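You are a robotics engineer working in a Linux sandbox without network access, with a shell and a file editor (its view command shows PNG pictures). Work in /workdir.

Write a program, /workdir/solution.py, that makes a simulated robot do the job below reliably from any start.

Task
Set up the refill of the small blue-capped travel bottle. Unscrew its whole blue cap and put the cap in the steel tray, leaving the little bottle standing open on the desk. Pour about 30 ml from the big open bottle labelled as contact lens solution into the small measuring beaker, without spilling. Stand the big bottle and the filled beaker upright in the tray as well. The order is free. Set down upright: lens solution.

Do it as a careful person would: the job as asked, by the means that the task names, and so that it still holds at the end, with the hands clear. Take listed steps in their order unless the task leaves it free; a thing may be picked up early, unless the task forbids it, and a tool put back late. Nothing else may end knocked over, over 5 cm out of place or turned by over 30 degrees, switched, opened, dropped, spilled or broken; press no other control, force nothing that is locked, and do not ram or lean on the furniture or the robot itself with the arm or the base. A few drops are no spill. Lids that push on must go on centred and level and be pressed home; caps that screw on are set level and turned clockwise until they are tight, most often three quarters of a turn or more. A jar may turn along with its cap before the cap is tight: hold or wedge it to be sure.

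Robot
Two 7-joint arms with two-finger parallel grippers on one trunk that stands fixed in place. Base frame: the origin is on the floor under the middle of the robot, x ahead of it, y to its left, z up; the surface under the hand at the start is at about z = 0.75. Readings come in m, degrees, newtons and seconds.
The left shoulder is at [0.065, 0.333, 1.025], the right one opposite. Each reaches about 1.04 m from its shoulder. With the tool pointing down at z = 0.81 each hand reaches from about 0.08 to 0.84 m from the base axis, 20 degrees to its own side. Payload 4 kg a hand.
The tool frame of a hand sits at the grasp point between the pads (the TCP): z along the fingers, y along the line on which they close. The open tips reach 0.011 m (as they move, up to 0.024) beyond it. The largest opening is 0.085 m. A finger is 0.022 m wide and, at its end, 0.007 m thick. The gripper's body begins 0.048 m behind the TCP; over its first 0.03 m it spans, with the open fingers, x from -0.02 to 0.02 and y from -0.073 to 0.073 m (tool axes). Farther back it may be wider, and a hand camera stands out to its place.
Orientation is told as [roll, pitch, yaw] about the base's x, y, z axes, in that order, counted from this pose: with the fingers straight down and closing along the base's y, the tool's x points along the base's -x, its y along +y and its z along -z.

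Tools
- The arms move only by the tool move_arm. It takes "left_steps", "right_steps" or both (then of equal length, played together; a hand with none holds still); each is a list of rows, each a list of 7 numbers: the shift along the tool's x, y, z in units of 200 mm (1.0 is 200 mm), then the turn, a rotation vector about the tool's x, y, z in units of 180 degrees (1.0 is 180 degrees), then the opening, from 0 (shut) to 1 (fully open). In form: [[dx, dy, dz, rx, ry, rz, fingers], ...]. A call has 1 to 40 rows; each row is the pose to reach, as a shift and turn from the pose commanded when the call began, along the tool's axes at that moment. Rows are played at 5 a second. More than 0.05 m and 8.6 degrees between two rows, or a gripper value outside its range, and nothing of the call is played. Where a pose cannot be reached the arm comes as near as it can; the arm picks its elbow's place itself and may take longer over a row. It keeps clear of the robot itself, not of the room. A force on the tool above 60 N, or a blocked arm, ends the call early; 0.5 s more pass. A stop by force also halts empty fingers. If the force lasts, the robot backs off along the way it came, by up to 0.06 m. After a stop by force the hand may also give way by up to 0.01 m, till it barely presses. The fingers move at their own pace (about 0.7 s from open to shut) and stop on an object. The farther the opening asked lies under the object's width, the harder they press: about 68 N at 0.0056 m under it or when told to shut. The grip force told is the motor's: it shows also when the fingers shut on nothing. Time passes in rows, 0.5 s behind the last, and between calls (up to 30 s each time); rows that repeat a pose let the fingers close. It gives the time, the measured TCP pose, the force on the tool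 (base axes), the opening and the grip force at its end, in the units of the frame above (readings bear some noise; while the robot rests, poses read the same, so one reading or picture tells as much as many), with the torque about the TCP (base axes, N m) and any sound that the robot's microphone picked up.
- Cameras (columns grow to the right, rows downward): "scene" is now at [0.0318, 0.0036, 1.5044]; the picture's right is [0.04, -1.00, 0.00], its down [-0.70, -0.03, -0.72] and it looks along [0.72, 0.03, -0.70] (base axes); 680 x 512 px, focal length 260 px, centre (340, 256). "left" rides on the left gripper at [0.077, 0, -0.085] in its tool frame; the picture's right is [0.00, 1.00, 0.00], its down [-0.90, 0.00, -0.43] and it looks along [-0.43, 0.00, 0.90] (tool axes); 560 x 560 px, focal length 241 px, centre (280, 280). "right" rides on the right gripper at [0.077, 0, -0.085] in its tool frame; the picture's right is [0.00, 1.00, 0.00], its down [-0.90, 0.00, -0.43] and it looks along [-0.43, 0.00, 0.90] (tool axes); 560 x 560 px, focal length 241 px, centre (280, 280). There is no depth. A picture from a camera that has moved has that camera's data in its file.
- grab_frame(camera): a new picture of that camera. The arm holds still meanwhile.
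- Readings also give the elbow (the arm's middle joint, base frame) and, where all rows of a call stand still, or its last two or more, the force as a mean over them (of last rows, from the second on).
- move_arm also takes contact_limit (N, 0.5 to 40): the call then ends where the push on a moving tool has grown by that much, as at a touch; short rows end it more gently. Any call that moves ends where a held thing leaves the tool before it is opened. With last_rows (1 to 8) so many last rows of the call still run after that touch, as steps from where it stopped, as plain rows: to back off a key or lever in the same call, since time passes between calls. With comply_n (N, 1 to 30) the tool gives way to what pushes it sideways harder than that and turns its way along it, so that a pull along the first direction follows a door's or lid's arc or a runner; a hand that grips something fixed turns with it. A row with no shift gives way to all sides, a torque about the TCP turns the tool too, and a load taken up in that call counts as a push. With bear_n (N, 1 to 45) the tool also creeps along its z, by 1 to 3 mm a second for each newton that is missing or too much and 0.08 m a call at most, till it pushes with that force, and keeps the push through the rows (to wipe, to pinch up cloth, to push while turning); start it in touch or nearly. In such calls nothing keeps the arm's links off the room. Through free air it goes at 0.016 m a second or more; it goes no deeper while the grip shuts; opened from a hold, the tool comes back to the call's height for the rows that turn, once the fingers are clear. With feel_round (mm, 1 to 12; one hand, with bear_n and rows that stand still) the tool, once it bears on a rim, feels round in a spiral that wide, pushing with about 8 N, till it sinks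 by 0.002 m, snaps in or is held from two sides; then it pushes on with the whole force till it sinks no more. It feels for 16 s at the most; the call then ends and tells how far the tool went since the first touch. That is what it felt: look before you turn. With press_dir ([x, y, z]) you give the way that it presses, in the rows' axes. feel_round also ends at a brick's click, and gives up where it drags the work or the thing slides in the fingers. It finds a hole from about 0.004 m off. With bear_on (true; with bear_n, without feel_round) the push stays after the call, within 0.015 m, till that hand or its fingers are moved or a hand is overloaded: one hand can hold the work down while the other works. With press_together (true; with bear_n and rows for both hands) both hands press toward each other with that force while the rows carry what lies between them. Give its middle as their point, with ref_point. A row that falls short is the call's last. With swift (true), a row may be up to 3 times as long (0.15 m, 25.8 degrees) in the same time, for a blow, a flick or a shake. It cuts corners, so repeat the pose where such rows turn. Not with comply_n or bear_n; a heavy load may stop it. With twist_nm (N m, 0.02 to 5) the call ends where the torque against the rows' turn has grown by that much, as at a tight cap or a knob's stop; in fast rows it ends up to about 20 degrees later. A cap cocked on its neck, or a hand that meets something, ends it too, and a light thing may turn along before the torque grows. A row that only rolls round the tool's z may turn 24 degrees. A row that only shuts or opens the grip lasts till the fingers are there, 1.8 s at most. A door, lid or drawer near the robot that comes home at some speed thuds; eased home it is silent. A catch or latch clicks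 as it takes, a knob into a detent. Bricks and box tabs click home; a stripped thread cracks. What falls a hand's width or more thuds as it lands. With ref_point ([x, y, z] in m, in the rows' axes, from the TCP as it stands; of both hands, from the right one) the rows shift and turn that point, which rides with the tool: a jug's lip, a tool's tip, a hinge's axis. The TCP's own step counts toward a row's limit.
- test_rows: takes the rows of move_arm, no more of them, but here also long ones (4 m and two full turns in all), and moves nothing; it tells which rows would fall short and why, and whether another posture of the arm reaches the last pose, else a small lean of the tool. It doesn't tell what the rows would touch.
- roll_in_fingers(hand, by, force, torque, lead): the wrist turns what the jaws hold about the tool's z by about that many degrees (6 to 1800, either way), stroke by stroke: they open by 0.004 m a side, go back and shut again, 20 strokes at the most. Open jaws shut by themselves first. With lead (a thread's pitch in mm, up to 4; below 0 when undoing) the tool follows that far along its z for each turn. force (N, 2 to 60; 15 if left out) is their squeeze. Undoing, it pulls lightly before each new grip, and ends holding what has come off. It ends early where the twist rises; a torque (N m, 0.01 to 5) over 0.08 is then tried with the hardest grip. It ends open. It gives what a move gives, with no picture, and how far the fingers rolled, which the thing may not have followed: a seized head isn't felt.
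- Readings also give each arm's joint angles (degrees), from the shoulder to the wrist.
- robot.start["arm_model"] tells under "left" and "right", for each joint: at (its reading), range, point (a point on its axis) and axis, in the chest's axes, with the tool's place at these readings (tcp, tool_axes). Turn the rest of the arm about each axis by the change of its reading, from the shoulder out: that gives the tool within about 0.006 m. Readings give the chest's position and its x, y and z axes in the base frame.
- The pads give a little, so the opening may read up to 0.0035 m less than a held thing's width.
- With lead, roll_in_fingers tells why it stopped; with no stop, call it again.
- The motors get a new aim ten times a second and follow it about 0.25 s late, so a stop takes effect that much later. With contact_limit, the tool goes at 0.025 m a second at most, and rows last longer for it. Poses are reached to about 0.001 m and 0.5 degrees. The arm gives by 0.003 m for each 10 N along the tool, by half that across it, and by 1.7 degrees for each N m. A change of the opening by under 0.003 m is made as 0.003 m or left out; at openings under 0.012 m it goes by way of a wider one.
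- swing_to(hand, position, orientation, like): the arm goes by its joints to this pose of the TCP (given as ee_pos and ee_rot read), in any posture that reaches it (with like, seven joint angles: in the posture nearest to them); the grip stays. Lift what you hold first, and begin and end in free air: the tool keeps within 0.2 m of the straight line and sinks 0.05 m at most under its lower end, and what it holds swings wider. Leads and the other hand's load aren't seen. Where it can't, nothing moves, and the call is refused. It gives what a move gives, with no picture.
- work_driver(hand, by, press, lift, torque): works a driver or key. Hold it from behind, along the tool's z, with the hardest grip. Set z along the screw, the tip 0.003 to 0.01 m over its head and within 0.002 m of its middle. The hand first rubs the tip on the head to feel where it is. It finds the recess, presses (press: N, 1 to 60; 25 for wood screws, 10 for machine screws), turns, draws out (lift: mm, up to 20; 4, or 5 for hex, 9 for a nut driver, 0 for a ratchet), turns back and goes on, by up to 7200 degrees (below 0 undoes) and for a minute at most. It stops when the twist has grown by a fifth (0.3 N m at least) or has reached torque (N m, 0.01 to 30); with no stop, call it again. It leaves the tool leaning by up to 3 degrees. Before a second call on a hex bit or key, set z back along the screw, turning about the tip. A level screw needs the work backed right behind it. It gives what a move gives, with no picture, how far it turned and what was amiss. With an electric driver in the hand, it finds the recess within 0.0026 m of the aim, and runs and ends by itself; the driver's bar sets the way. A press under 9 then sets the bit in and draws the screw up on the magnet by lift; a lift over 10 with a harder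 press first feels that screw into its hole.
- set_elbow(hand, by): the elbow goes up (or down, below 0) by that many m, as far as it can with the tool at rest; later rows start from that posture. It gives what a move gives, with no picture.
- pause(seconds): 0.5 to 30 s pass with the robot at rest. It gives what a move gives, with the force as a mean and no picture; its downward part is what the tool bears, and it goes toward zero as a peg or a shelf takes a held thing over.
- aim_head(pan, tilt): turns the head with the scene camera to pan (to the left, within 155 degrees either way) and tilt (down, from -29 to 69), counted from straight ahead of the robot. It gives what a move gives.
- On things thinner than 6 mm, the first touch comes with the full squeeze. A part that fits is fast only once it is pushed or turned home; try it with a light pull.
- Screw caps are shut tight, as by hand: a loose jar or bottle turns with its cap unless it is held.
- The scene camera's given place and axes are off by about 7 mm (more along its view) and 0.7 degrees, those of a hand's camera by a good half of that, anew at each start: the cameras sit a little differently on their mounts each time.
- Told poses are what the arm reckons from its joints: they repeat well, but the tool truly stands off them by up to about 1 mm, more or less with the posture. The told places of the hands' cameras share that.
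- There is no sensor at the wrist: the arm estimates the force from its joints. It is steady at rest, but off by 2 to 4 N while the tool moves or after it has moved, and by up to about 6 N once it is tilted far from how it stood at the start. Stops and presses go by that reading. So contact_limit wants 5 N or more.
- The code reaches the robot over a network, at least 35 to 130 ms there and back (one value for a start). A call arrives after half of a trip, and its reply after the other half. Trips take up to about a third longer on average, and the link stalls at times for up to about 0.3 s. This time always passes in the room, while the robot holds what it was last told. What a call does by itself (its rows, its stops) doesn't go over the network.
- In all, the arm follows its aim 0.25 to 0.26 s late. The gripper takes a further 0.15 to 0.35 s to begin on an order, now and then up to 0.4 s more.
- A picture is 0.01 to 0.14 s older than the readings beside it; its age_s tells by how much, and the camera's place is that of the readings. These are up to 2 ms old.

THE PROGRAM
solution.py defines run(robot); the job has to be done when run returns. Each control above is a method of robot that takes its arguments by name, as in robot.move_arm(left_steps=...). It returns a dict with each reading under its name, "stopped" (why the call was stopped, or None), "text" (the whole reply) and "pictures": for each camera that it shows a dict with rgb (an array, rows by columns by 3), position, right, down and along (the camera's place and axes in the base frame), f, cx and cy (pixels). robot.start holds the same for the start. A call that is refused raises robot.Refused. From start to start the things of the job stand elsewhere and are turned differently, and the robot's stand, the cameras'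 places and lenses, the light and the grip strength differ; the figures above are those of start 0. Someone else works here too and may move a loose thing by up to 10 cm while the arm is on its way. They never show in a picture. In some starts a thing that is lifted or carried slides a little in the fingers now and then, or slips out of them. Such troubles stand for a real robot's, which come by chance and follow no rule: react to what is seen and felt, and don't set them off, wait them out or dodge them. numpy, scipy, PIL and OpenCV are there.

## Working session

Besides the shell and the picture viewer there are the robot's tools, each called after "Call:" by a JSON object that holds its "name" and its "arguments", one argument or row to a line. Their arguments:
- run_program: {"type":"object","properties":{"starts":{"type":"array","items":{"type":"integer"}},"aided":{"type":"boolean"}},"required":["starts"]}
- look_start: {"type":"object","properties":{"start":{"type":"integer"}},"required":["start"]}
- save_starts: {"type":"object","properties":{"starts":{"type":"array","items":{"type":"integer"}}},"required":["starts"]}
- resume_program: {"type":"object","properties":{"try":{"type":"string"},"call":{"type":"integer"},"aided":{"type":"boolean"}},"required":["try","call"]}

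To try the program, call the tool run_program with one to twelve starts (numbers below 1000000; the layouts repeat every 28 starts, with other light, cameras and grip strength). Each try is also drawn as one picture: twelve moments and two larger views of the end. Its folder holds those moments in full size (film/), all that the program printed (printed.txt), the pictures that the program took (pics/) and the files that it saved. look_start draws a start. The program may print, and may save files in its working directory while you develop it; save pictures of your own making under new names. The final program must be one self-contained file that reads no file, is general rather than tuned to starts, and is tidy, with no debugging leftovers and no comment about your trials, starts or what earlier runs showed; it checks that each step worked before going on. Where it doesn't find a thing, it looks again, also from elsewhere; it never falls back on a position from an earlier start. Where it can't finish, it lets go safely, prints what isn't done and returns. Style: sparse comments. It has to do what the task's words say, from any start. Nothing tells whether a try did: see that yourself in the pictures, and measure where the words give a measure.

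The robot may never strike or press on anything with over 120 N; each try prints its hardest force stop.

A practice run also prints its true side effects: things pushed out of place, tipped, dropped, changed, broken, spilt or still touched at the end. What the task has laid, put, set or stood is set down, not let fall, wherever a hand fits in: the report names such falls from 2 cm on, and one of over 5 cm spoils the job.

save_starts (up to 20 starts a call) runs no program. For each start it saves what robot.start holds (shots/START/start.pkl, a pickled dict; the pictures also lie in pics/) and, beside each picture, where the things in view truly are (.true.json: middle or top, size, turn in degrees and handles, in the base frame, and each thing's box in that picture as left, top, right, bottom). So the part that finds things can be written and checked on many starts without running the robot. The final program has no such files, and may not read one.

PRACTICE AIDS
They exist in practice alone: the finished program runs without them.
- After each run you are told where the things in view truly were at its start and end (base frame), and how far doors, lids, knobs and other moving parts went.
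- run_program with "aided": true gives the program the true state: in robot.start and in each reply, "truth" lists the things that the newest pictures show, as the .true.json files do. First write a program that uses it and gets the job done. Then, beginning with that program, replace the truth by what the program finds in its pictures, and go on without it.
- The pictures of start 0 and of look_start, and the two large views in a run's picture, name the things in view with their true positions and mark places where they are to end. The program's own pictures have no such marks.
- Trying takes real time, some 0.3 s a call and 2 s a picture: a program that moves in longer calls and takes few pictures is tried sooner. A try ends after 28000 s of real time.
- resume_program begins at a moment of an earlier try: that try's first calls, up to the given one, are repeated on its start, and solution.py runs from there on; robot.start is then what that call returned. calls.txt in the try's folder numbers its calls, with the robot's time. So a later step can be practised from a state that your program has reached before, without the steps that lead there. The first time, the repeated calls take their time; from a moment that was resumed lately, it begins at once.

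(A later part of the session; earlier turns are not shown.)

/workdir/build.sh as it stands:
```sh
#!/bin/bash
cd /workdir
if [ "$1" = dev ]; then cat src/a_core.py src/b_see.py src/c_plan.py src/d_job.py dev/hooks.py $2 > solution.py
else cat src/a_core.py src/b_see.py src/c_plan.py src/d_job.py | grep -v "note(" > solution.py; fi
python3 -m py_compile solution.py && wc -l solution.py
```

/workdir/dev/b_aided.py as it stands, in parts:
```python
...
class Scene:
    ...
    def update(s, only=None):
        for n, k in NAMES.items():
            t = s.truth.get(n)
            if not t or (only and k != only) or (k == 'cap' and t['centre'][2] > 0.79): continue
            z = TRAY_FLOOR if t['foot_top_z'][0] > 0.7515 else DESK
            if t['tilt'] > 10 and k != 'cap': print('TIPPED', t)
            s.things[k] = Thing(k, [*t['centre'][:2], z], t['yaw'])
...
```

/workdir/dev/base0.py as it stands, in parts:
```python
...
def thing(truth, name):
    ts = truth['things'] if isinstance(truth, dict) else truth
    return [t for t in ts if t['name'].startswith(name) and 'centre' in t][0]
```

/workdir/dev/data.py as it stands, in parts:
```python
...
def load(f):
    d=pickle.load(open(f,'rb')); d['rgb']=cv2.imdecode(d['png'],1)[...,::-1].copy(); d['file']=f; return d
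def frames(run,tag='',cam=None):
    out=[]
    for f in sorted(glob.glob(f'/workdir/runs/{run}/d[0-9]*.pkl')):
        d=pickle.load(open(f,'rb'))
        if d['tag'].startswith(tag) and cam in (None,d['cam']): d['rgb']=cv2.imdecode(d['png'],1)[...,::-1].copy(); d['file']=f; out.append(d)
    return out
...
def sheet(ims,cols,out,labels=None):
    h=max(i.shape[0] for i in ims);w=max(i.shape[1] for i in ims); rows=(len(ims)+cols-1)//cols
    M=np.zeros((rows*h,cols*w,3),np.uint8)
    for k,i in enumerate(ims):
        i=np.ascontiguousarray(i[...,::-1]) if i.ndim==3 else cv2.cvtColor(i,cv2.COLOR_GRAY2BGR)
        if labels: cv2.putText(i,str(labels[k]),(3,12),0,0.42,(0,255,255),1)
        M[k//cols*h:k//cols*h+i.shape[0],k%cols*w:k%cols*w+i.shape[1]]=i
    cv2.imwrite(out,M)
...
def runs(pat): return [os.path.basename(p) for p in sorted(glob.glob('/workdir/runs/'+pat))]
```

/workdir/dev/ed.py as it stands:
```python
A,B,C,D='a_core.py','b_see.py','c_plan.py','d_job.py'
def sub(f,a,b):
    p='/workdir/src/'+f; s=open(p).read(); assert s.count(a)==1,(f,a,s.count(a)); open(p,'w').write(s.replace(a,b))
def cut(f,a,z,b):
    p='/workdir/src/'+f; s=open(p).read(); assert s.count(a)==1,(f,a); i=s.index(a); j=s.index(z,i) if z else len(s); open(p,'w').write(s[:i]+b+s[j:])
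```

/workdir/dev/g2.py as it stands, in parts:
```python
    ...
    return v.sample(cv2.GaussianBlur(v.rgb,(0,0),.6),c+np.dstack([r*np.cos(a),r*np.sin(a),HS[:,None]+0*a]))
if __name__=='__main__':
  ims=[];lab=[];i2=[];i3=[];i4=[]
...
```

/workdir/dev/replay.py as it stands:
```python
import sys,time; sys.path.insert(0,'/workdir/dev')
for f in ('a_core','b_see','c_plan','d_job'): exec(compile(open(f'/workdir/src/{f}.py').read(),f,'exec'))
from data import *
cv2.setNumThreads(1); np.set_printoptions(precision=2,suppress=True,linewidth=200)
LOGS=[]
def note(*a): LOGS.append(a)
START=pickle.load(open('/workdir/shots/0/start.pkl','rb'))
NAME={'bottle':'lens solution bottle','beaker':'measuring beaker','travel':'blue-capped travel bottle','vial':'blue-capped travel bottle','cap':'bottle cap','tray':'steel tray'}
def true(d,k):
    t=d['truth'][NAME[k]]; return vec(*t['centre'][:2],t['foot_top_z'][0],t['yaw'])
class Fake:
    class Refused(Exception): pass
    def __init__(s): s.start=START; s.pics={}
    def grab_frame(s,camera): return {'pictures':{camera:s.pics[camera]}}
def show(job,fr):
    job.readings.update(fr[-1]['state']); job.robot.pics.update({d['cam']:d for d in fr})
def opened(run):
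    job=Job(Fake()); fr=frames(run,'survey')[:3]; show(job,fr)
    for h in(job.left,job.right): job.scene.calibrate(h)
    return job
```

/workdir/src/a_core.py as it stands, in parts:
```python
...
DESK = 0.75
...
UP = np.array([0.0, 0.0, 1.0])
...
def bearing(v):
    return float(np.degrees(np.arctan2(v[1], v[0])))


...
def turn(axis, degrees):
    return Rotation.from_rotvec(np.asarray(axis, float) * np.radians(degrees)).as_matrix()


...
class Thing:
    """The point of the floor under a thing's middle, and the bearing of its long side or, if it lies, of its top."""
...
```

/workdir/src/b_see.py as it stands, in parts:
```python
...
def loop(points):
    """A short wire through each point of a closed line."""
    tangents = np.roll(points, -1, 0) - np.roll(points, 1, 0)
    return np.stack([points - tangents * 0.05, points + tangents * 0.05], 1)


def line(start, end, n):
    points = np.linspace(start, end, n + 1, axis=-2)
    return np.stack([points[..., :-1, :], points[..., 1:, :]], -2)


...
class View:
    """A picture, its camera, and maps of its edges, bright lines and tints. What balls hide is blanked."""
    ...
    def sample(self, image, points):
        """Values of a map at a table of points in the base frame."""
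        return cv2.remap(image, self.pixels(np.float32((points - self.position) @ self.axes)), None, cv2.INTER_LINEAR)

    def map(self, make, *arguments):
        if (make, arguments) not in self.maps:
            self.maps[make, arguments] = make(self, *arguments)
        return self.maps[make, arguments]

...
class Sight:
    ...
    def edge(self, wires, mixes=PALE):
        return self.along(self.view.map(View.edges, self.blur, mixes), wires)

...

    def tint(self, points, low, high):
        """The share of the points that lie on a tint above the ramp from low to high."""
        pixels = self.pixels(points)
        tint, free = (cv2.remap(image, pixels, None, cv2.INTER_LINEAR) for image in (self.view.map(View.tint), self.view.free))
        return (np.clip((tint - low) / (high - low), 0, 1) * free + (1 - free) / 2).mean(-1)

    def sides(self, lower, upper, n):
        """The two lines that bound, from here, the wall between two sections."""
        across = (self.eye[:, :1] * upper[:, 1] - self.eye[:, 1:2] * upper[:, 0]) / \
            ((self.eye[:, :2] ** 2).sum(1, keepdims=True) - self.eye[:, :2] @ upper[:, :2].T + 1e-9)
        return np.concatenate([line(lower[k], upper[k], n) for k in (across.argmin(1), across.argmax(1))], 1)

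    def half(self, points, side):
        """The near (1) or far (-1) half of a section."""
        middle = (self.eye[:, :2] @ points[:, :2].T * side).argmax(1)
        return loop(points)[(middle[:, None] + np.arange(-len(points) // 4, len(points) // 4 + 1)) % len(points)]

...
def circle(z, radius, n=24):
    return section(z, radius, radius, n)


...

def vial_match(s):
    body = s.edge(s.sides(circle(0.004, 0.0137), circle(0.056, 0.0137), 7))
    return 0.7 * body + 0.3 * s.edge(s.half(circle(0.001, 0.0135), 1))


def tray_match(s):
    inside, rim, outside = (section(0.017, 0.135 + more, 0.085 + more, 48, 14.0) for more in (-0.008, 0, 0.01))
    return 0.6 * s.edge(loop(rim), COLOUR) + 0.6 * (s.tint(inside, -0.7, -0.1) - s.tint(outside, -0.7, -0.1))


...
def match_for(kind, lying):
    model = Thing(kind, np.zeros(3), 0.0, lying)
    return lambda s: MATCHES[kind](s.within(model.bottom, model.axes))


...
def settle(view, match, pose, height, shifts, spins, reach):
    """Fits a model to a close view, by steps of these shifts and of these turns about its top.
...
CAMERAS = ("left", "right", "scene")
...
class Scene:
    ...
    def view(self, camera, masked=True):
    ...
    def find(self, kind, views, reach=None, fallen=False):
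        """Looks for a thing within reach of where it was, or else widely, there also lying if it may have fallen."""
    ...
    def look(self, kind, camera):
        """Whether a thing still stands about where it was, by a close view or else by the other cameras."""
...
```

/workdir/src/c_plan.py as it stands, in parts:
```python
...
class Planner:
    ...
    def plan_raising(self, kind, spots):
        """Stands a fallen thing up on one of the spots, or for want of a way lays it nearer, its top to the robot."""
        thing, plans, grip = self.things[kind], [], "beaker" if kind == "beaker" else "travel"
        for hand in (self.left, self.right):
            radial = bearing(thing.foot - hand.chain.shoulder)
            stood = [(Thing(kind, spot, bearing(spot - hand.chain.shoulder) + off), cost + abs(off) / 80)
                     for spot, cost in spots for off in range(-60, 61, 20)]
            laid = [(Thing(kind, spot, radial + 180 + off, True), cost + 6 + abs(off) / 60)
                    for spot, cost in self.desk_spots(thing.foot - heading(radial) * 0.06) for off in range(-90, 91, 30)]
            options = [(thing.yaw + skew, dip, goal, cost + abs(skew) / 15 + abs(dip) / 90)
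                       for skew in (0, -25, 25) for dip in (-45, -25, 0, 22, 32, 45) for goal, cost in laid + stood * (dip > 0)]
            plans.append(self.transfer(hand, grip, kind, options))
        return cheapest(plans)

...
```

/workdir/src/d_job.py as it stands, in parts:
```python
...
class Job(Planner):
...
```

```bash
cd /workdir/dev; cat > v3.py <<'E'
from replay import *
ims=[]
def unwrap(d,thing,match):
    job=Job(Fake()); show(job,[d]); job.scene.mounts=d['mounts']; v=job.scene.view(d['cam'],masked=False)
    sh,ax,sc=settle(v,match,(thing.foot,turn(UP,thing.yaw)),0,np.eye(3)[:2]*0.002,[UP*4]*thing.lying,[6,6]+[3]*thing.lying)
    t=Thing('vial',thing.foot+sh,bearing(ax[:,0]),thing.lying)
    a=t.axes[:,2]; ac=np.cross(v.position-t.bottom,a); ac/=np.linalg.norm(ac)
    Z=np.arange(0.095,-0.015,-0.00025); X=np.arange(-0.025,0.025,0.00025)
    P=t.bottom+Z[:,None,None]*a+X[None,:,None]*ac
    tint=v.sample(v.map(View.tint),P); im=np.hstack([np.clip(v.sample(v.rgb,P)*1.6,0,255),np.dstack([np.clip((tint+1.4)*160,0,255)]*3)]).astype(np.uint8).copy()
    for z in (0,.056,.064,.08): y=int((.095-z)/.00025); cv2.line(im,(200,y),(225,y),(255,0,0))
    for x in (-.014,-.0095,.0095,.014): u=200+int((x+.025)/.00025); cv2.line(im,(u,0),(u,30),(255,0,0)); cv2.line(im,(u,410),(u,440),(255,0,0))
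    print(sh*1000,sc,t.yaw); ims.append(im)
for k in (50,57,63,77):
    d=load(f'../runs/015_start48/d{k:03d}.pkl'); t=d['truth']['blue-capped travel bottle']
    unwrap(d,Thing('vial',(*t['centre'][:2],DESK),172,True),match_for('vial',True))
for r in runs('015*'):
    for d in frames(r,'look uncap','left'):
        unwrap(d,Thing('vial',true(d,'vial')[:3]),vial_match)
sheet(ims,4,'/workdir/v/a.png')
E
python3 v3.py
```

```text
[0.   1.25 0.  ] 1.0233252048492432 170.0
[-0.5  0.5  0. ] 1.042380452156067 171.0
[0.75 0.   0.  ] 1.100128173828125 171.50000000000003
[-0.75 -0.25  0.  ] 0.995155930519104 172.0
[-2.75  0.    0.  ] 0.9977998733520508 0.0
[-1.75  0.25  0.  ] 1.0987330675125122 0.0
[-1.75  1.25  0.  ] 0.9880794882774353 0.0
[-0.75  0.5   0.  ] 0.9678200483322144 0.0
[-1.75  0.    0.  ] 1.0025798082351685 0.0
[-0.75  1.5   0.  ] 0.9209537506103516 0.0
[1.   1.25 0.  ] 0.9679728746414185 0.0
```

View /workdir/v/a.png

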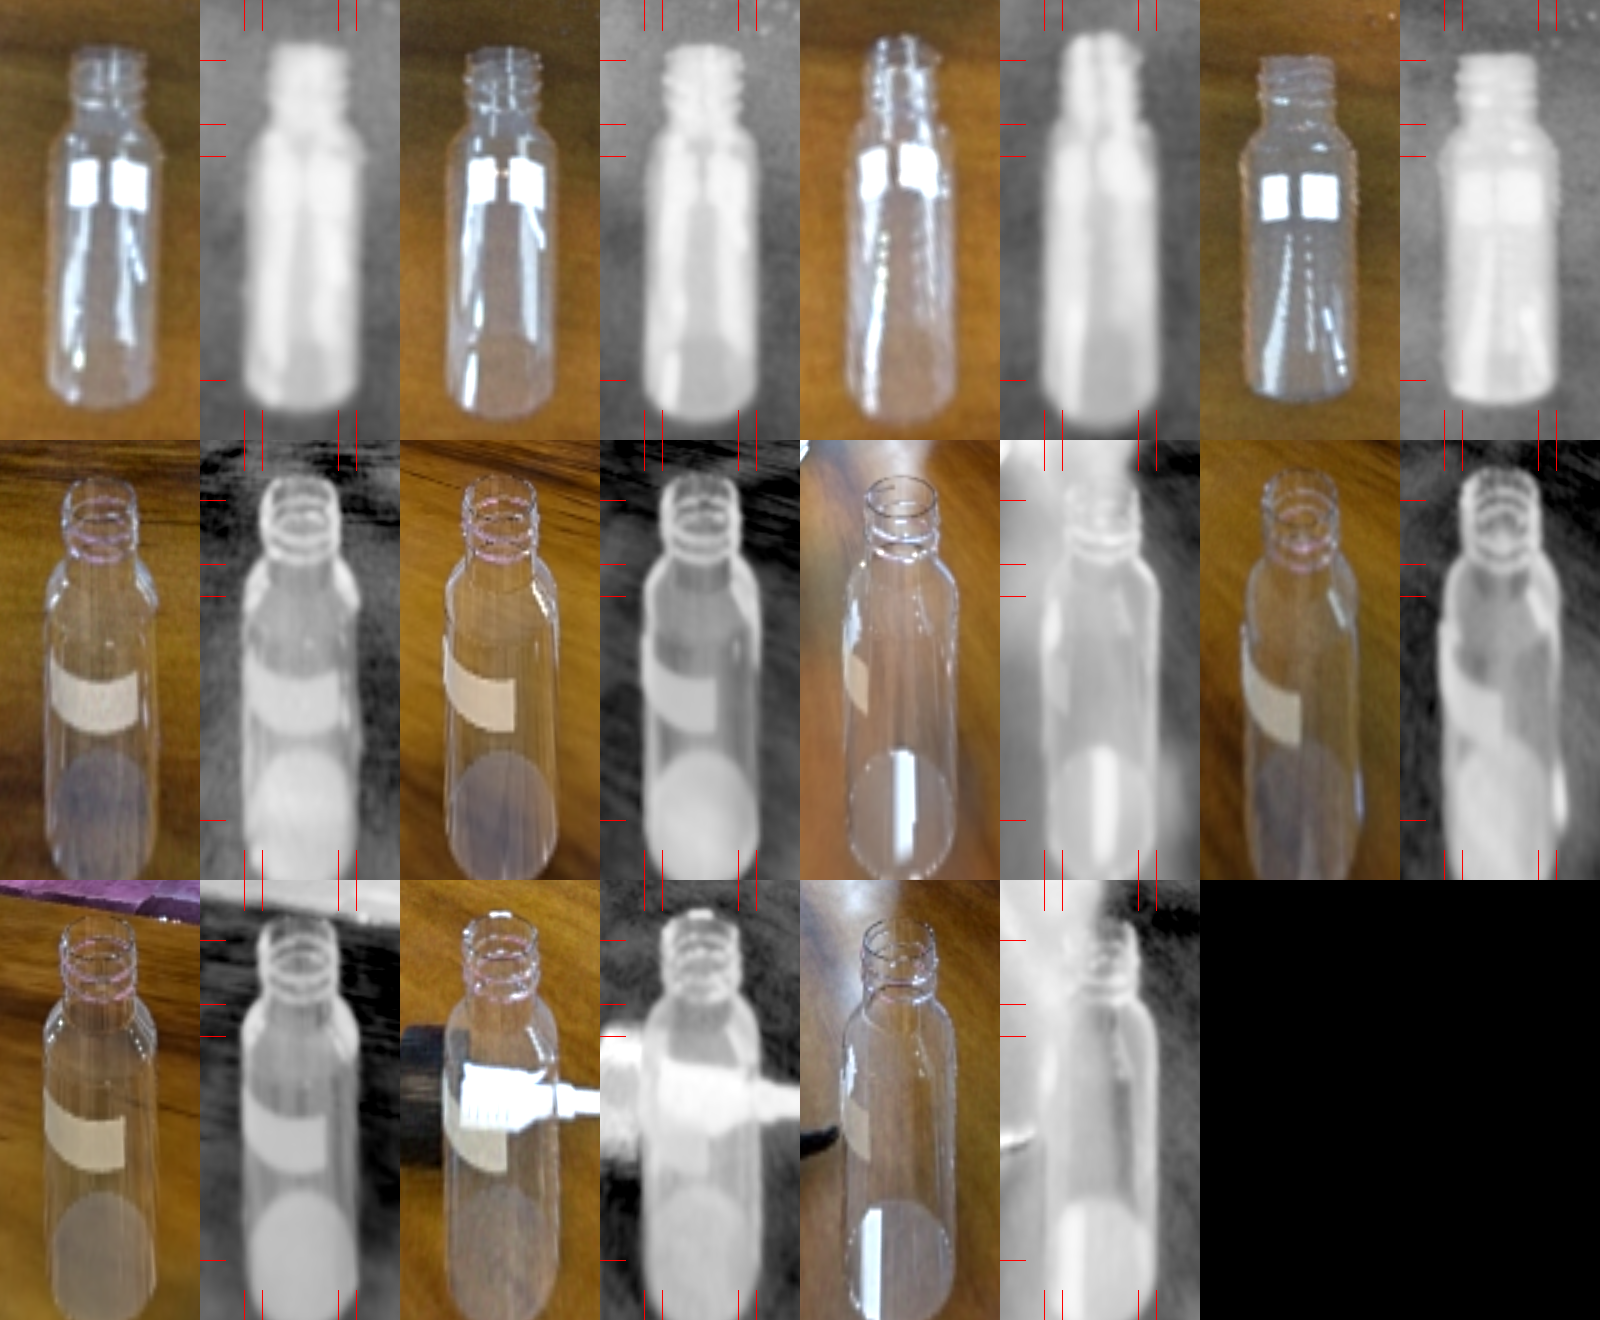

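```bash
cd /workdir/dev; python3 - <<'E'
from ed import *
cut(B,'def vial_match','def tray_match','''def vial_outline(s, more):
    foot, shoulder, neck, mouth = (circle(z, radius + more, 16) for z, radius in (
        (0.001 - more, 0.0137), (0.056, 0.0137), (0.066, 0.0097), (0.08 + more, 0.0097)))
    return np.concatenate([s.sides(foot, shoulder, 7), s.sides(neck, mouth, 4), s.half(foot, 1)[:, 1:-1],
                           s.half(mouth, -1)[:, 2:-2]], 1)


def vial_match(s):
    return 0.6 * s.edge(vial_outline(s, 0.0)) + 0.5 * s.paler(*(vial_outline(s, more)[:, :, 0] for more in (-0.002, 0.003)))


''')
cut(B,'    def tint(self, points, low, high)','    def sides(self','''    def tints(self, points):
        pixels = self.pixels(points)
        return [cv2.remap(image, pixels, None, cv2.INTER_LINEAR) for image in (self.view.map(View.tint), self.view.free)]

    def tint(self, points, low, high):
        """The share of the points that lie on a tint above the ramp from low to high."""
        tint, free = self.tints(points)
        return (np.clip((tint - low) / (high - low), 0, 1) * free + (1 - free) / 2).mean(-1)

    def paler(self, inner, outer):
        """The share of the inner points that are paler than their outer ones, less that of the others."""
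        (inside, free), (outside, also_free) = self.tints(inner), self.tints(outer)
        return (np.clip((inside - outside) / 0.2, -1, 1) * free * also_free).mean(-1)

''')
cut(B,'        """The near (1) or far','        return loop(points)[','''        """The half of a section that bounds a bottom (1) or a top (-1) from here."""
        middle = (self.eye[:, :2] @ points[:, :2].T * side * np.sign(self.eye[:, 2:] - points[0, 2])).argmax(1)
''')
sub(C,'for skew in (0, -25, 25) for dip in (-45, -25, 0, 22, 32, 45) for goal, cost in laid + stood * (dip > 0)]','''for skew in (0, -22, 22, -42, 42) for dip in (-45, -20, 22, 32, 45)
                       for goal, cost in laid + stood * (dip > 0)]''')
E
cat > v4.py <<'E'
from replay import *
def mk(fr):
    job=Job(Fake()); show(job,fr); job.scene.mounts=fr[-1]['mounts']; job.scene.head_shift=fr[-1]['head']; job.scene.tray=fr[-1]['tray']
    job.things.update({k:Thing(k,*v) for k,v in fr[-1]['things'].items()}); return job
if __name__=='__main__':
  for r in runs('015*'):
    al=frames(r,'survey'); gs=[al[k:k+3] for k in range(0,len(al),3)]; gs=[g for g in gs if 'vial' in g[0]['things']][:3]
    for g in gs:
        job=mk(g); views=[job.scene.view(c) for c in CAMERAS]; T=true(g[-1],'vial'); out=[]
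        for off in ((0,0),(.04,0),(-.04,0),(0,.04),(0,-.04),(-.1,0)):
            job.things['vial']=Thing('vial',(*(T[:2]+off),DESK)); job.scene.find('vial',views,0.008); out.append(LOGS[-1])
        job.things['vial']=Thing('vial',(*T[:2],DESK)); job.scene.seen={'bottle','beaker'}; t=time.time(); job.scene.find('vial',views,fallen=g is gs[0]); 
        print(r,out[0][5],np.array([o[6] for o in out]),'wide',[( (l[4][:2]-T[:2])*1000,l[4][3],l[5]) for l in LOGS[-1-(g is gs[0]):]],'%.0fs'%(time.time()-t),flush=True)
    for d in frames(r,'look uncap','left'):
        job=mk([d]); job.scene.look('vial','left'); print('   close',LOGS[-1])
E
python3 v4.py | sed 's/array//g; s/np.float[0-9]*//g; s/, dtype=float32//g'
```

```text
Traceback (most recent call last):
  File "/workdir/dev/v4.py", line 12, in <module>
    job.things['vial']=Thing('vial',(*T[:2],DESK)); job.scene.seen={'bottle','beaker'}; t=time.time(); job.scene.find('vial',views,fallen=g is gs[0]);
                                                                                                       ~~~~~~~~~~~~~~^^^^^^^^^^^^^^^^^^^^^^^^^^^^^^^^
  File "b_see", line 376, in find
  File "b_see", line 367, in places_for
ValueError: 'vial' is not in list
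```

```bash
cd /workdir/dev; sed -i "s/for k,v in fr\[-1\]\['things'\].items()}); return job/for k,v in fr[-1]['things'].items()})\n    if 'vial' in job.things: job.scene.kinds[-1:]=['vial','cap']\n    return job/" v4.py; python3 v4.py | sed 's/array//g; s/np.float[0-9]*//g; s/, dtype=float32//g'
```

```text
015_start28 [1.01 0.34 1.01] [1.01 0.41 0.48 0.12 0.26 0.14] wide [(([1.11, 0.33]), (0.0), ([1.01, 0.34, 1.01])), (([18.13, -9.2 ]), (165.8508708674335), ([0.86, 0.27, 0.43]))] 12s
015_start28 [1.01 0.31 1.01] [1.01 0.45 0.5  0.13 0.26 0.14] wide [(([1.09, 0.37]), (0.0), ([1.01, 0.31, 1.01]))] 1s
015_start28 [1.   0.34 0.99] [1.   0.44 0.47 0.14 0.25 0.15] wide [(([1.25, 0.5 ]), (0.0), ([1.  , 0.34, 0.99]))] 1s
   close ('  look', 'vial', ([-0.01,  0.  ,  0.  ]), 1.0892462730407715)
015_start31 [0.96 0.88 0.97] [0.96 0.48 0.34 0.19 0.25 0.23] wide [(([-1.48,  5.  ]), (0.0), ([0.96, 0.88, 0.97])), (([22.03, -1.13]), (342.98082915726707), ([0.91, 0.35, 0.63]))] 11s
015_start31 [0.97 0.86 0.97] [0.97 0.45 0.42 0.19 0.24 0.22] wide [(([-1.32,  4.84]), (0.0), ([0.97, 0.86, 0.97]))] 0s
015_start31 [0.99 0.86 0.95] [0.97 0.44 0.39 0.21 0.19 0.22] wide [(([-1.66,  5.22]), (0.0), ([0.99, 0.86, 0.95]))] 0s
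   close ('  look', 'vial', ([-0.,  0.,  0.]), 1.0980885028839111)
015_start33 [1.07 0.65 1.01] [1.04 0.4  0.43 0.15 0.17 0.15] wide [(([-2.98, -3.16]), (0.0), ([1.07, 0.65, 1.01])), (([-106.83,  -66.25]), (268.1714194459132), ([0.43, 0.55, 0.64]))] 11s
015_start33 [1.04 0.66 1.  ] [1.02 0.37 0.39 0.14 0.16 0.16] wide [(([-3.35, -2.72]), (0.0), ([1.04, 0.66, 1.  ]))] 1s
015_start33 [1.11 1.01 1.02] [1.06 0.4  0.32 0.17 0.22 0.15] wide [(([-2.89, -3.66]), (0.0), ([1.11, 1.01, 1.02]))] 1s
   close ('  look', 'vial', ([-0.,  0.,  0.]), 0.9378064870834351)
015_start35 [0.98 0.73 0.96] [0.97 0.31 0.39 0.11 0.12 0.11] wide [(([3.37, 1.11]), (0.0), ([0.98, 0.73, 0.96])), (([ 21.27, -12.83]), (152.60333147852162), ([0.92, 0.35, 0.47]))] 13s
015_start35 [0.98 0.7  0.95] [0.97 0.28 0.34 0.13 0.15 0.13] wide [(([3.17, 0.81]), (0.0), ([0.98, 0.7 , 0.95]))] 1s
015_start35 [0.96 0.75 0.91] [0.94 0.28 0.34 0.12 0.11 0.11] wide [(([2.63, 0.91]), (0.0), ([0.96, 0.75, 0.91]))] 1s
   close ('  look', 'vial', ([-0.,  0.,  0.]), 0.9971742630004883)
015_start42 [1.02 1.1  0.71] [1.06 0.51 0.35 0.3  0.06 0.08] wide [(([0.35, 4.22]), (0.0), ([1.02, 1.1 , 0.79])), (([  11.92, -179.67]), (278.0784601902636), ([0.63, 0.84, 0.8 ]))] 10s
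015_start42 [1.02 1.08 0.74] [1.05 0.54 0.31 0.3  0.07 0.11] wide [(([-0.81,  3.74]), (0.0), ([1.02, 1.08, 0.74]))] 0s
015_start42 [1.03 1.08 0.72] [1.06 0.36 0.33 0.29 0.09 0.11] wide [(([-0.81,  3.66]), (0.0), ([1.03, 1.08, 0.72]))] 0s
   close ('  look', 'vial', ([0., 0., 0.]), 0.9157078862190247)
015_start46 [0.82 0.37 0.71] [0.76 0.37 0.28 0.18 0.26 0.1 ] wide [(([-0.57,  1.81]), (0.0), ([0.82, 0.37, 0.71])), (([105.23,  88.18]), (227.90444808679334), ([0.52, 0.48, 0.61]))] 15s
015_start46 [0.07 0.16 0.67] [0.42 0.32 0.22 0.15 0.21 0.09] wide [(([   2.49, -177.51]), (0.0), ([0.46, 0.39, 0.36]))] 1s
015_start46 [0.83 0.36 0.7 ] [0.77 0.37 0.28 0.21 0.31 0.11] wide [(([0.7 , 0.85]), (0.0), ([0.83, 0.36, 0.7 ]))] 1s
   close ('  look', 'vial', ([-0.,  0.,  0.]), 0.9579644203186035)
015_start48 [0.86 0.17 0.42] [0.64 0.36 0.64 0.11 0.11 0.13] wide [(([-21.58,   6.66]), (0.0), ([0.91, 0.21, 0.42])), (([7.31, 5.03]), (172.27580901470805), ([1.14, 0.7 , 1.05]))] 13s
015_start48 [0.9  0.19 0.41] [0.66 0.35 0.64 0.11 0.1  0.13] wide [(([-8.2,  3.6]), (0.0), ([0.9 , 0.24, 0.41]))] 1s
015_start48 [0.91 0.17 0.41] [0.66 0.36 0.61 0.13 0.21 0.16] wide [(([-8.63,  4.38]), (0.0), ([0.91, 0.23, 0.41]))] 1s
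015_start50 [1.02 0.98 0.97] [1.   0.34 0.65 0.11 0.07 0.27] wide [(([-7.93,  1.49]), (0.0), ([1.02, 0.98, 0.97])), (([ -57.02, -105.48]), (251.26757685061), ([0.5 , 0.53, 0.62]))] 13s
015_start50 [1.06 0.96 0.97] [1.01 0.35 0.64 0.11 0.16 0.24] wide [(([-8.08,  1.65]), (0.0), ([1.06, 0.96, 0.97]))] 1s
   close ('  look', 'vial', ([-0.,  0.,  0.]), 0.8808912634849548)
```

```bash
cd /workdir; ./build.sh dev dev/lay.py; du -sh runs; df -h /workdir | tail -1
```

```text
1593 solution.py
2.1G	runs
/dev/vda        252G  3.7G   78G   5% /
```

Call:
{"name": "run_program", "arguments": {
  "starts": [56,57,58,59,61,63],
  "aided": true
}}

```text
start 56: the program crashed; ended at 132 s after 67 calls; force stops 0; side effects: travel tipped; travel was pushed out of place; picture: runs/016_start56/film.png
truly, at the start (base frame, m): blue-capped travel bottle middle [0.829, 0.208, 0.79], turned -80.0 degrees; steel tray top [0.47, 0.112, 0.753], turned -92.0 degrees; lens solution bottle middle [0.571, -0.085, 0.856], turned 100.0 degrees; measuring beaker middle [0.77, 0.393, 0.781], turned 45.0 degrees; steel tray middle [0.47, 0.112, 0.759], turned -90.0 degrees; funnel middle [0.65, 0.529, 0.781], turned -50.0 degrees
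truly, at the end (base frame, m): blue-capped travel bottle middle [0.461, 0.09, 0.768], turned 113.0 degrees; steel tray top [0.47, 0.112, 0.753], turned -92.0 degrees; lens solution bottle middle [0.571, -0.085, 0.856], turned 100.0 degrees; measuring beaker middle [0.77, 0.393, 0.781], turned 45.0 degrees
truly, parts that move: blue flip lid turns from 0 (shut) to 150 (open) degrees: -0 at the start, -0 to -0 on the way, -0 at the end; pump head slides from 0 (shut) to 13 (open) mm: -0 at the start, -0 to -0 on the way, -0 at the end; pink flip lid turns from 0 (shut) to 150 (open) degrees: -0 at the start, -0 to -0 on the way, -0 at the end
Traceback (most recent call last):
  File "solution.py", line 1588, in run
    route = job.plan_homecoming(job.home) if kind == 'vial' else job.plan_raising(kind, job.desk_spots(job.things[kind].foot))
                                                                 ~~~~~~~~~~~~~~~~^^^^^^^^^^^^^^^^^^^^^^^^^^^^^^^^^^^^^^^^^^^^^
  File "solution.py", line 1079, in plan_raising
    plans.append(self.transfer(hand, grip, kind, options))
                 ~~~~~~~~~~~~~^^^^^^^^^^^^^^^^^^^^^^^^^^^
  File "solution.py", line 1031, in transfer
    return hand.choose(routes, legs, self.room(hand))
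           ~~~~~~~~~~~^^^^^^^^^^^^^^^^^^^^^^^^^^^^^^^
  File "solution.py", line 433, in choose
    Q, which = self.chain.postures(poses[first, :3], poses[first, 3:].reshape(-1, 3, 3))
                                   ~~~~~^^^^^^^^^^^
IndexError: too many indices for array: array is 1-dimensional, but 2 were indexed

start 57: the program ran to its end; ended at 536 s after 238 calls; force stops 0; side effects: none; picture: runs/016_start57/film.png
truly, at the start (base frame, m): blue-capped travel bottle middle [0.879, 0.154, 0.79], turned -80.0 degrees; steel tray top [0.52, 0.058, 0.753], turned -92.0 degrees; lens solution bottle middle [0.741, -0.214, 0.856], turned -1.0 degrees; measuring beaker middle [0.861, 0.011, 0.781], turned 39.0 degrees; steel tray middle [0.52, 0.058, 0.759], turned -90.0 degrees; pump head middle [0.662, -0.23, 0.764], slid to -0.0 (shut 0.0, open 0.013); funnel middle [0.7, 0.479, 0.781], turned -50.0 degrees; screw pump middle [0.68, -0.362, 0.767], turned 7.0 degrees
truly, at the end (base frame, m): blue-capped travel bottle middle [0.679, 0.091, 0.79], turned -135.0 degrees; steel tray top [0.523, 0.055, 0.753], turned -93.0 degrees; lens solution bottle middle [0.741, -0.214, 0.856], turned -1.0 degrees; measuring beaker middle [0.77, 0.131, 0.781], turned 22.0 degrees; screw pump middle [0.68, -0.362, 0.767], turned 7.0 degrees
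truly, parts that move: pump head slides from 0 (shut) to 13 (open) mm: -0 at the start, -0 to -0 on the way, -0 at the end; pink flip lid turns from 0 (shut) to 150 (open) degrees: -0 at the start, -0 to -0 on the way, -0 at the end; blue flip lid turns from 0 (shut) to 150 (open) degrees: -0 at the start, -0 to -0 on the way, -0 at the end
Trouble the left hand did not get there (stopped in row 14 (left hand): the force on the tool changed by as much as was asked; the commanded pose now lies on the row's line, as far along as the tool got)
Trouble the left hand did not get there (stopped in row 4 (left hand): the held thing left the tool; the commanded pose is now the measured one)

start 58: the program ran to its end; ended at 161 s after 65 calls; force stops 0; side effects: travel tipped; travel was pushed out of place; picture: runs/016_start58/film.png
truly, at the start (base frame, m): blue-capped travel bottle middle [0.839, 0.045, 0.79], turned -80.0 degrees; steel tray top [0.48, -0.05, 0.753], turned -92.0 degrees; lens solution bottle middle [0.667, -0.009, 0.856], turned -86.0 degrees; measuring beaker middle [0.767, 0.003, 0.781], turned 61.0 degrees; steel tray middle [0.48, -0.05, 0.759], turned -90.0 degrees
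truly, at the end (base frame, m): blue-capped travel bottle middle [0.747, 0.161, 0.764], turned 102.0 degrees; steel tray top [0.48, -0.05, 0.753], turned -92.0 degrees; lens solution bottle middle [0.667, -0.009, 0.856], turned -86.0 degrees; measuring beaker middle [0.767, 0.003, 0.781], turned 61.0 degrees
truly, parts that move: blue flip lid turns from 0 (shut) to 150 (open) degrees: -0 at the start, -0 to -0 on the way, -0 at the end; pump head slides from 0 (shut) to 13 (open) mm: -0 at the start, -0 to -0 on the way, -0 at the end; pink flip lid turns from 0 (shut) to 150 (open) degrees: -0 at the start, -0 to -0 on the way, -0 at the end; sliding window slides from 0 (shut) to 520 (open) mm: 0 at the start, 0 to 0 on the way, 0 at the end

start 59: the program crashed; ended at 270 s after 116 calls; force stops 0; side effects: travel tipped; beaker tipped; travel was pushed out of place; picture: runs/016_start59/film.png
truly, at the start (base frame, m): blue-capped travel bottle middle [0.879, 0.148, 0.79], turned -80.0 degrees; steel tray top [0.52, 0.052, 0.753], turned -92.0 degrees; lens solution bottle middle [0.632, -0.23, 0.856], turned 43.0 degrees; measuring beaker middle [0.812, 0.03, 0.781], turned 61.0 degrees; steel tray middle [0.52, 0.052, 0.759], turned -90.0 degrees
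truly, at the end (base frame, m): blue-capped travel bottle middle [0.885, 0.141, 0.764], turned 33.0 degrees; steel tray top [0.52, 0.052, 0.753], turned -92.0 degrees; lens solution bottle middle [0.632, -0.23, 0.856], turned 43.0 degrees; measuring beaker middle [0.513, 0.081, 0.777], turned 35.0 degrees
truly, parts that move: blue flip lid turns from 0 (shut) to 150 (open) degrees: -0 at the start, -0 to -0 on the way, -0 at the end; pump head slides from 0 (shut) to 13 (open) mm: -0 at the start, -0 to -0 on the way, -0 at the end; pink flip lid turns from 0 (shut) to 150 (open) degrees: -0 at the start, -0 to -0 on the way, -0 at the end
Traceback (most recent call last):
  File "solution.py", line 1588, in run
    route = job.plan_homecoming(job.home) if kind == 'vial' else job.plan_raising(kind, job.desk_spots(job.things[kind].foot))
                                                                 ~~~~~~~~~~~~~~~~^^^^^^^^^^^^^^^^^^^^^^^^^^^^^^^^^^^^^^^^^^^^^
  File "solution.py", line 1079, in plan_raising
    plans.append(self.transfer(hand, grip, kind, options))
                 ~~~~~~~~~~~~~^^^^^^^^^^^^^^^^^^^^^^^^^^^
  File "solution.py", line 1031, in transfer
    return hand.choose(routes, legs, self.room(hand))
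           ~~~~~~~~~~~^^^^^^^^^^^^^^^^^^^^^^^^^^^^^^^
  File "solution.py", line 433, in choose
    Q, which = self.chain.postures(poses[first, :3], poses[first, 3:].reshape(-1, 3, 3))
                                   ~~~~~^^^^^^^^^^^
IndexError: too many indices for array: array is 1-dimensional, but 2 were indexed

start 61: the program crashed; ended at 221 s after 94 calls; force stops 0; side effects: travel tipped; travel was pushed out of place; picture: runs/016_start61/film.png
truly, at the start (base frame, m): blue-capped travel bottle middle [0.829, -0.005, 0.79], turned -80.0 degrees; steel tray top [0.47, -0.1, 0.753], turned -92.0 degrees; lens solution bottle middle [0.79, -0.204, 0.856], turned -151.0 degrees; measuring beaker middle [0.774, -0.069, 0.781], turned 128.0 degrees; steel tray middle [0.47, -0.1, 0.759], turned -90.0 degrees
truly, at the end (base frame, m): blue-capped travel bottle middle [0.473, -0.15, 0.768], turned 48.0 degrees; steel tray top [0.47, -0.1, 0.753], turned -92.0 degrees; lens solution bottle middle [0.79, -0.204, 0.856], turned -151.0 degrees; measuring beaker middle [0.774, -0.069, 0.781], turned 128.0 degrees; bottle cap middle [0.448, -0.128, 0.768], turned 48.0 degrees; blue flip lid middle [0.439, -0.119, 0.768], turned to -0.0 degrees (shut 0.0, open 150.0)
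truly, parts that move: blue flip lid turns from 0 (shut) to 150 (open) degrees: -0 at the start, -0 to -0 on the way, -0 at the end; pump head slides from 0 (shut) to 13 (open) mm: -0 at the start, -0 to -0 on the way, -0 at the end
Trouble the travel is not where it was
Traceback (most recent call last):
  File "solution.py", line 1588, in run
    route = job.plan_homecoming(job.home) if kind == 'vial' else job.plan_raising(kind, job.desk_spots(job.things[kind].foot))
                                                                 ~~~~~~~~~~~~~~~~^^^^^^^^^^^^^^^^^^^^^^^^^^^^^^^^^^^^^^^^^^^^^
  File "solution.py", line 1079, in plan_raising
    plans.append(self.transfer(hand, grip, kind, options))
                 ~~~~~~~~~~~~~^^^^^^^^^^^^^^^^^^^^^^^^^^^
  File "solution.py", line 1031, in transfer
    return hand.choose(routes, legs, self.room(hand))
           ~~~~~~~~~~~^^^^^^^^^^^^^^^^^^^^^^^^^^^^^^^
  File "solution.py", line 433, in choose
    Q, which = self.chain.postures(poses[first, :3], poses[first, 3:].reshape(-1, 3, 3))
                                   ~~~~~^^^^^^^^^^^
IndexError: too many indices for array: array is 1-dimensional, but 2 were indexed

start 63: the program ran to its end; ended at 353 s after 153 calls; force stops 0; side effects: travel tipped; travel was pushed out of place; picture: runs/016_start63/film.png
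truly, at the start (base frame, m): blue-capped travel bottle middle [0.829, 0.128, 0.79], turned -80.0 degrees; steel tray top [0.47, 0.033, 0.753], turned -92.0 degrees; lens solution bottle middle [0.692, -0.119, 0.856], turned -71.0 degrees; measuring beaker middle [0.632, 0.179, 0.781], turned -32.0 degrees; steel tray middle [0.47, 0.033, 0.759], turned -90.0 degrees
truly, at the end (base frame, m): blue-capped travel bottle middle [0.735, 0.086, 0.764], turned 141.0 degrees; steel tray top [0.47, 0.033, 0.753], turned -92.0 degrees; lens solution bottle middle [0.692, -0.119, 0.856], turned -71.0 degrees; measuring beaker middle [0.631, 0.101, 0.781], turned -1.0 degrees
truly, parts that move: pump head slides from 0 (shut) to 13 (open) mm: -0 at the start, -0 to -0 on the way, -0 at the end; blue flip lid turns from 0 (shut) to 150 (open) degrees: -0 at the start, -0 to -0 on the way, -0 at the end; pink flip lid turns from 0 (shut) to 150 (open) degrees: -0 at the start, -0 to -0 on the way, -0 at the end
```

```bash
cd /workdir; cat > dev/lg.sh <<'E'
#!/bin/bash
# lg.sh run pattern
sed -E 's/(\[[0-9]+ [lrs] [0-9]+s\] )+(\[[0-9]+ [lrs] [0-9]+s\] )/\2/' /workdir/runs/$1/log.txt | grep -E "$2" | sed "s/'name': //; s/'size': \[[^]]*\], //; s/'foot_top_z.*//; s/stopped in row//" | cut -c1-${3:-170}
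E
chmod +x dev/lg.sh; for s in 56 57 58 59 61 63; do echo == $s; dev/lg.sh 016_start$s "LAY|RESULT|RAISE|AFTER|NOPLAN|TROUBLE|None True|look|grip" | sed -n '1,60p'; done
```

```text
== 56
LAY travel [0.455 0.088 0.753] 203.496
[5 l 50s]   look travel [-0.003 -0.004  0.   ] 1.205
[6 l 52s]   look travel [ 0. -0.  0.] 1.167
grip travel 0.028 69.6 [-1.4, 1.7, -1.3]
[15 l 79s]   look travel [0.004 0.001 0.   ] 0.697
find travel None True [ 0.398  0.064  0.753 24.821] [0.782 0.843 0.756 0.718] 0.812
RESULT travel True True [-0.063 -0.026] -178.675 {'blue-capped travel bottle', 'centre': [0.461, 0.09, 0.768], 'yaw': 113.0, 'tilt': 90, 
== 57
LAY travel [0.533 0.084 0.753] 26.844
[5 l 44s]   look travel [ 0.004 -0.     0.   ] 1.174
[6 l 45s]   look travel [-0.  0.  0.] 1.152
grip travel 0.028 65.0 [0.0, -1.3, -0.8]
[14 l 70s]   look travel [-0.005  0.005  0.   ] 0.995
find travel None True [ 0.531  0.092  0.753 27.866] [0.733 0.708 0.803 0.569] 0.768
RESULT travel True True [0.006 0.003] 1.022 {'blue-capped travel bottle', 'centre': [0.525, 0.089, 0.768], 'yaw': -63.0, 'tilt': 90, 
RAISE left 4.145 0.028 27.866 22 [0.681 0.092 0.75 ] False
[22 l 167s]   look travel [-0.002 -0.003  0.   ] 1.015
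[23 l 169s]   look travel [-0.001  0.001  0.   ] 1.02
grip travel 0.028 63.0 [0.4, -0.8, 2.3]
[31 l 194s]   look travel [-0.001  0.     0.   ] 1.133
AFTER {'blue-capped travel bottle', 'centre': [0.679, 0.091, 0.79], 'yaw': -135.0, 'tilt': 0, 
[35 l 220s]   look travel [-0.  0.  0.] 1.164
[36 l 222s]   look travel [0. 0. 0.] 1.163
TROUBLE the left hand did not get there ( 14 (left hand): the force on the tool changed by as much as was asked; the commanded pose now lies on the row's line, as far alo
LAY beaker [0.778 0.107 0.75 ] 117.002
[40 l 250s]   look beaker [0.002 0.    0.   ] 1.262
[41 l 252s]   look beaker [-0.001  0.     0.   ] 1.298
grip beaker 0.049 37.7 [0.3, -1.1, 0.1]
[50 l 281s]   look beaker [0.004 0.001 0.   ] 1.083
find beaker None True [  0.78    0.107   0.75  114.301] [0.975 0.85  0.962 0.562] 0.969
RESULT beaker True True [-0.001 -0.002] -2.702 {'measuring beaker', 'centre': [0.781, 0.109, 0.773], 'yaw': -156.0, 'tilt': 86, 
RAISE left 3.061 0.017 114.301 45 [0.85  0.107 0.75 ] False
[58 l 380s]   look beaker [0.001 0.002 0.   ] 1.055
[59 l 381s]   look beaker [ 0.001 -0.002  0.   ] 1.01
grip beaker 0.049 38.0 [2.1, 0.4, 0.7]
TROUBLE the left hand did not get there ( 4 (left hand): the held thing left the tool; the commanded pose is now the measured one)
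find beaker None True [  0.772   0.131   0.75  109.906] [0.93  1.073 1.035 0.763] 1.054
AFTER {'measuring beaker', 'centre': [0.772, 0.132, 0.773], 'yaw': -158.0, 'tilt': 86, 
RAISE left 3.198 0.016 109.906 32 [0.772 0.131 0.75 ] False
[68 l 494s]   look beaker [ 0.001 -0.     0.   ] 1.114
[69 l 495s]   look beaker [-0.  0.  0.] 1.165
grip beaker 0.048 31.3 [1.4, 0.9, 1.1]
[78 l 526s]   look beaker [-0.002  0.     0.   ] 1.234
AFTER {'measuring beaker', 'centre': [0.77, 0.131, 0.781], 'yaw': 22.0, 'tilt': 0, 
== 58
LAY travel [0.741 0.157 0.75 ] 192.03
[5 l 44s]   look travel [-0.003 -0.     0.   ] 1.109
[6 l 46s]   look travel [0.    0.001 0.   ] 1.098
grip travel 0.028 52.7 [3.9, -4.3, -1.8]
[14 l 71s]   look travel [-0.     0.001  0.   ] 1.011
find travel None True [ 0.681  0.145  0.75  12.503] [1.036 1.055 1.037 0.997] 1.046
RESULT travel True True [-0.066 -0.016] -179.527 {'blue-capped travel bottle', 'centre': [0.747, 0.161, 0.764], 'yaw': 102.0, 'tilt': 90, 
NOPLAN
== 59
LAY travel [0.876 0.142 0.75 ] 122.81
[5 l 44s]   look travel [-0.004  0.002  0.   ] 1.229
[6 l 45s]   look travel [-0.     0.001  0.   ] 1.092
grip travel 0.028 59.3 [-2.0, 0.5, 3.2]
[14 l 74s]   look travel [0.007 0.002 0.   ] 1.111
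find travel None True [  0.847   0.195   0.75  305.56 ] [1.113 1.031 0.921 1.078] 1.096
RESULT travel True True [-0.038  0.054] -177.25 {'blue-capped travel bottle', 'centre': [0.885, 0.141, 0.764], 'yaw': 33.0, 'tilt': 90, 
NOPLAN
LAY beaker [0.516 0.084 0.753] 310.447
[25 r 181s]   look beaker [-0.     0.004  0.   ] 1.279
[26 r 184s]   look beaker [-0.001  0.     0.   ] 1.308
grip beaker 0.049 57.3 [-2.1, 0.2, 0.4]
[34 r 212s]   look beaker [-0.004 -0.001  0.   ] 0.804
find beaker None True [  0.511   0.081   0.753 307.976] [0.999 1.025 0.988 0.704] 1.012
RESULT beaker True True [-0.002 -0.   ] -2.471 {'measuring beaker', 'centre': [0.513, 0.081, 0.777], 'yaw': 35.0, 'tilt': 86, 
== 61
LAY travel [ 0.475 -0.14   0.753] 138.283
[5 l 44s]   look travel [-0.005  0.001  0.   ] 1.158
[6 l 45s]   look travel [0. 0. 0.] 1.153
grip travel 0.028 53.8 [-4.0, 0.8, 2.4]
[15 l 76s]   look travel [-0.002 -0.009  0.   ] 0.627
find travel None True [  0.423  -0.103   0.753 318.175] [0.856 0.789 0.875 0.733] 0.866
RESULT travel True True [-0.05   0.047] 179.892 {'blue-capped travel bottle', 'centre': [0.473, -0.15, 0.768], 'yaw': 48.0, 'tilt': 90, 
RAISE left 2.486 0.028 138.283 22 [ 0.473 -0.3    0.75 ] False
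[25 l 168s]   look travel [0.    0.003 0.   ] 0.636
TROUBLE the travel is not where it was
find travel None True [  0.423  -0.103   0.753 317.875] [0.889 0.832 0.931 0.745] 0.91
AFTER {'blue-capped travel bottle', 'centre': [0.473, -0.15, 0.768], 'yaw': 48.0, 'tilt': 90, 
== 63
LAY travel [0.729 0.084 0.75 ] 230.865
[5 r 46s]   look travel [-0.001 -0.004  0.   ] 1.191
[6 r 47s]   look travel [ 0.    -0.001  0.   ] 1.195
grip travel 0.028 56.8 [0.4, 1.1, 0.4]
[15 r 77s]   look travel [ 0.004 -0.003  0.   ] 1.126
find travel None True [ 0.691  0.036  0.75  48.19 ] [0.913 1.053 1.04  1.031] 1.046
RESULT travel True True [-0.044 -0.05 ] 177.325 {'blue-capped travel bottle', 'centre': [0.735, 0.086, 0.764], 'yaw': 141.0, 'tilt': 90, 
NOPLAN
LAY beaker [0.479 0.102 0.753] 42.242
[26 l 183s]   look beaker [ 0.002 -0.002  0.   ] 1.13
[27 l 184s]   look beaker [ 0. -0.  0.] 1.209
grip beaker 0.049 44.4 [-0.3, 4.0, -1.5]
[35 l 210s]   look beaker [ 0.002 -0.004  0.   ] 1.105
find beaker None True [ 0.481  0.1    0.753 41.912] [0.815 0.954 0.867 0.633] 0.911
RESULT beaker True True [-0.002  0.   ] -0.33 {'measuring beaker', 'centre': [0.483, 0.1, 0.777], 'yaw': 127.0, 'tilt': 86, 
RAISE left 3.092 0.028 41.912 22 [0.631 0.1   0.75 ] False
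[43 l 314s]   look beaker [-0.001 -0.002  0.   ] 1.048
[44 l 315s]   look beaker [0.001 0.    0.   ] 1.099
grip beaker 0.048 32.8 [0.3, 1.5, 0.6]
[52 l 341s]   look beaker [-0.  0.  0.] 1.19
AFTER {'measuring beaker', 'centre': [0.631, 0.101, 0.781], 'yaw': -1.0, 'tilt': 0, 
```

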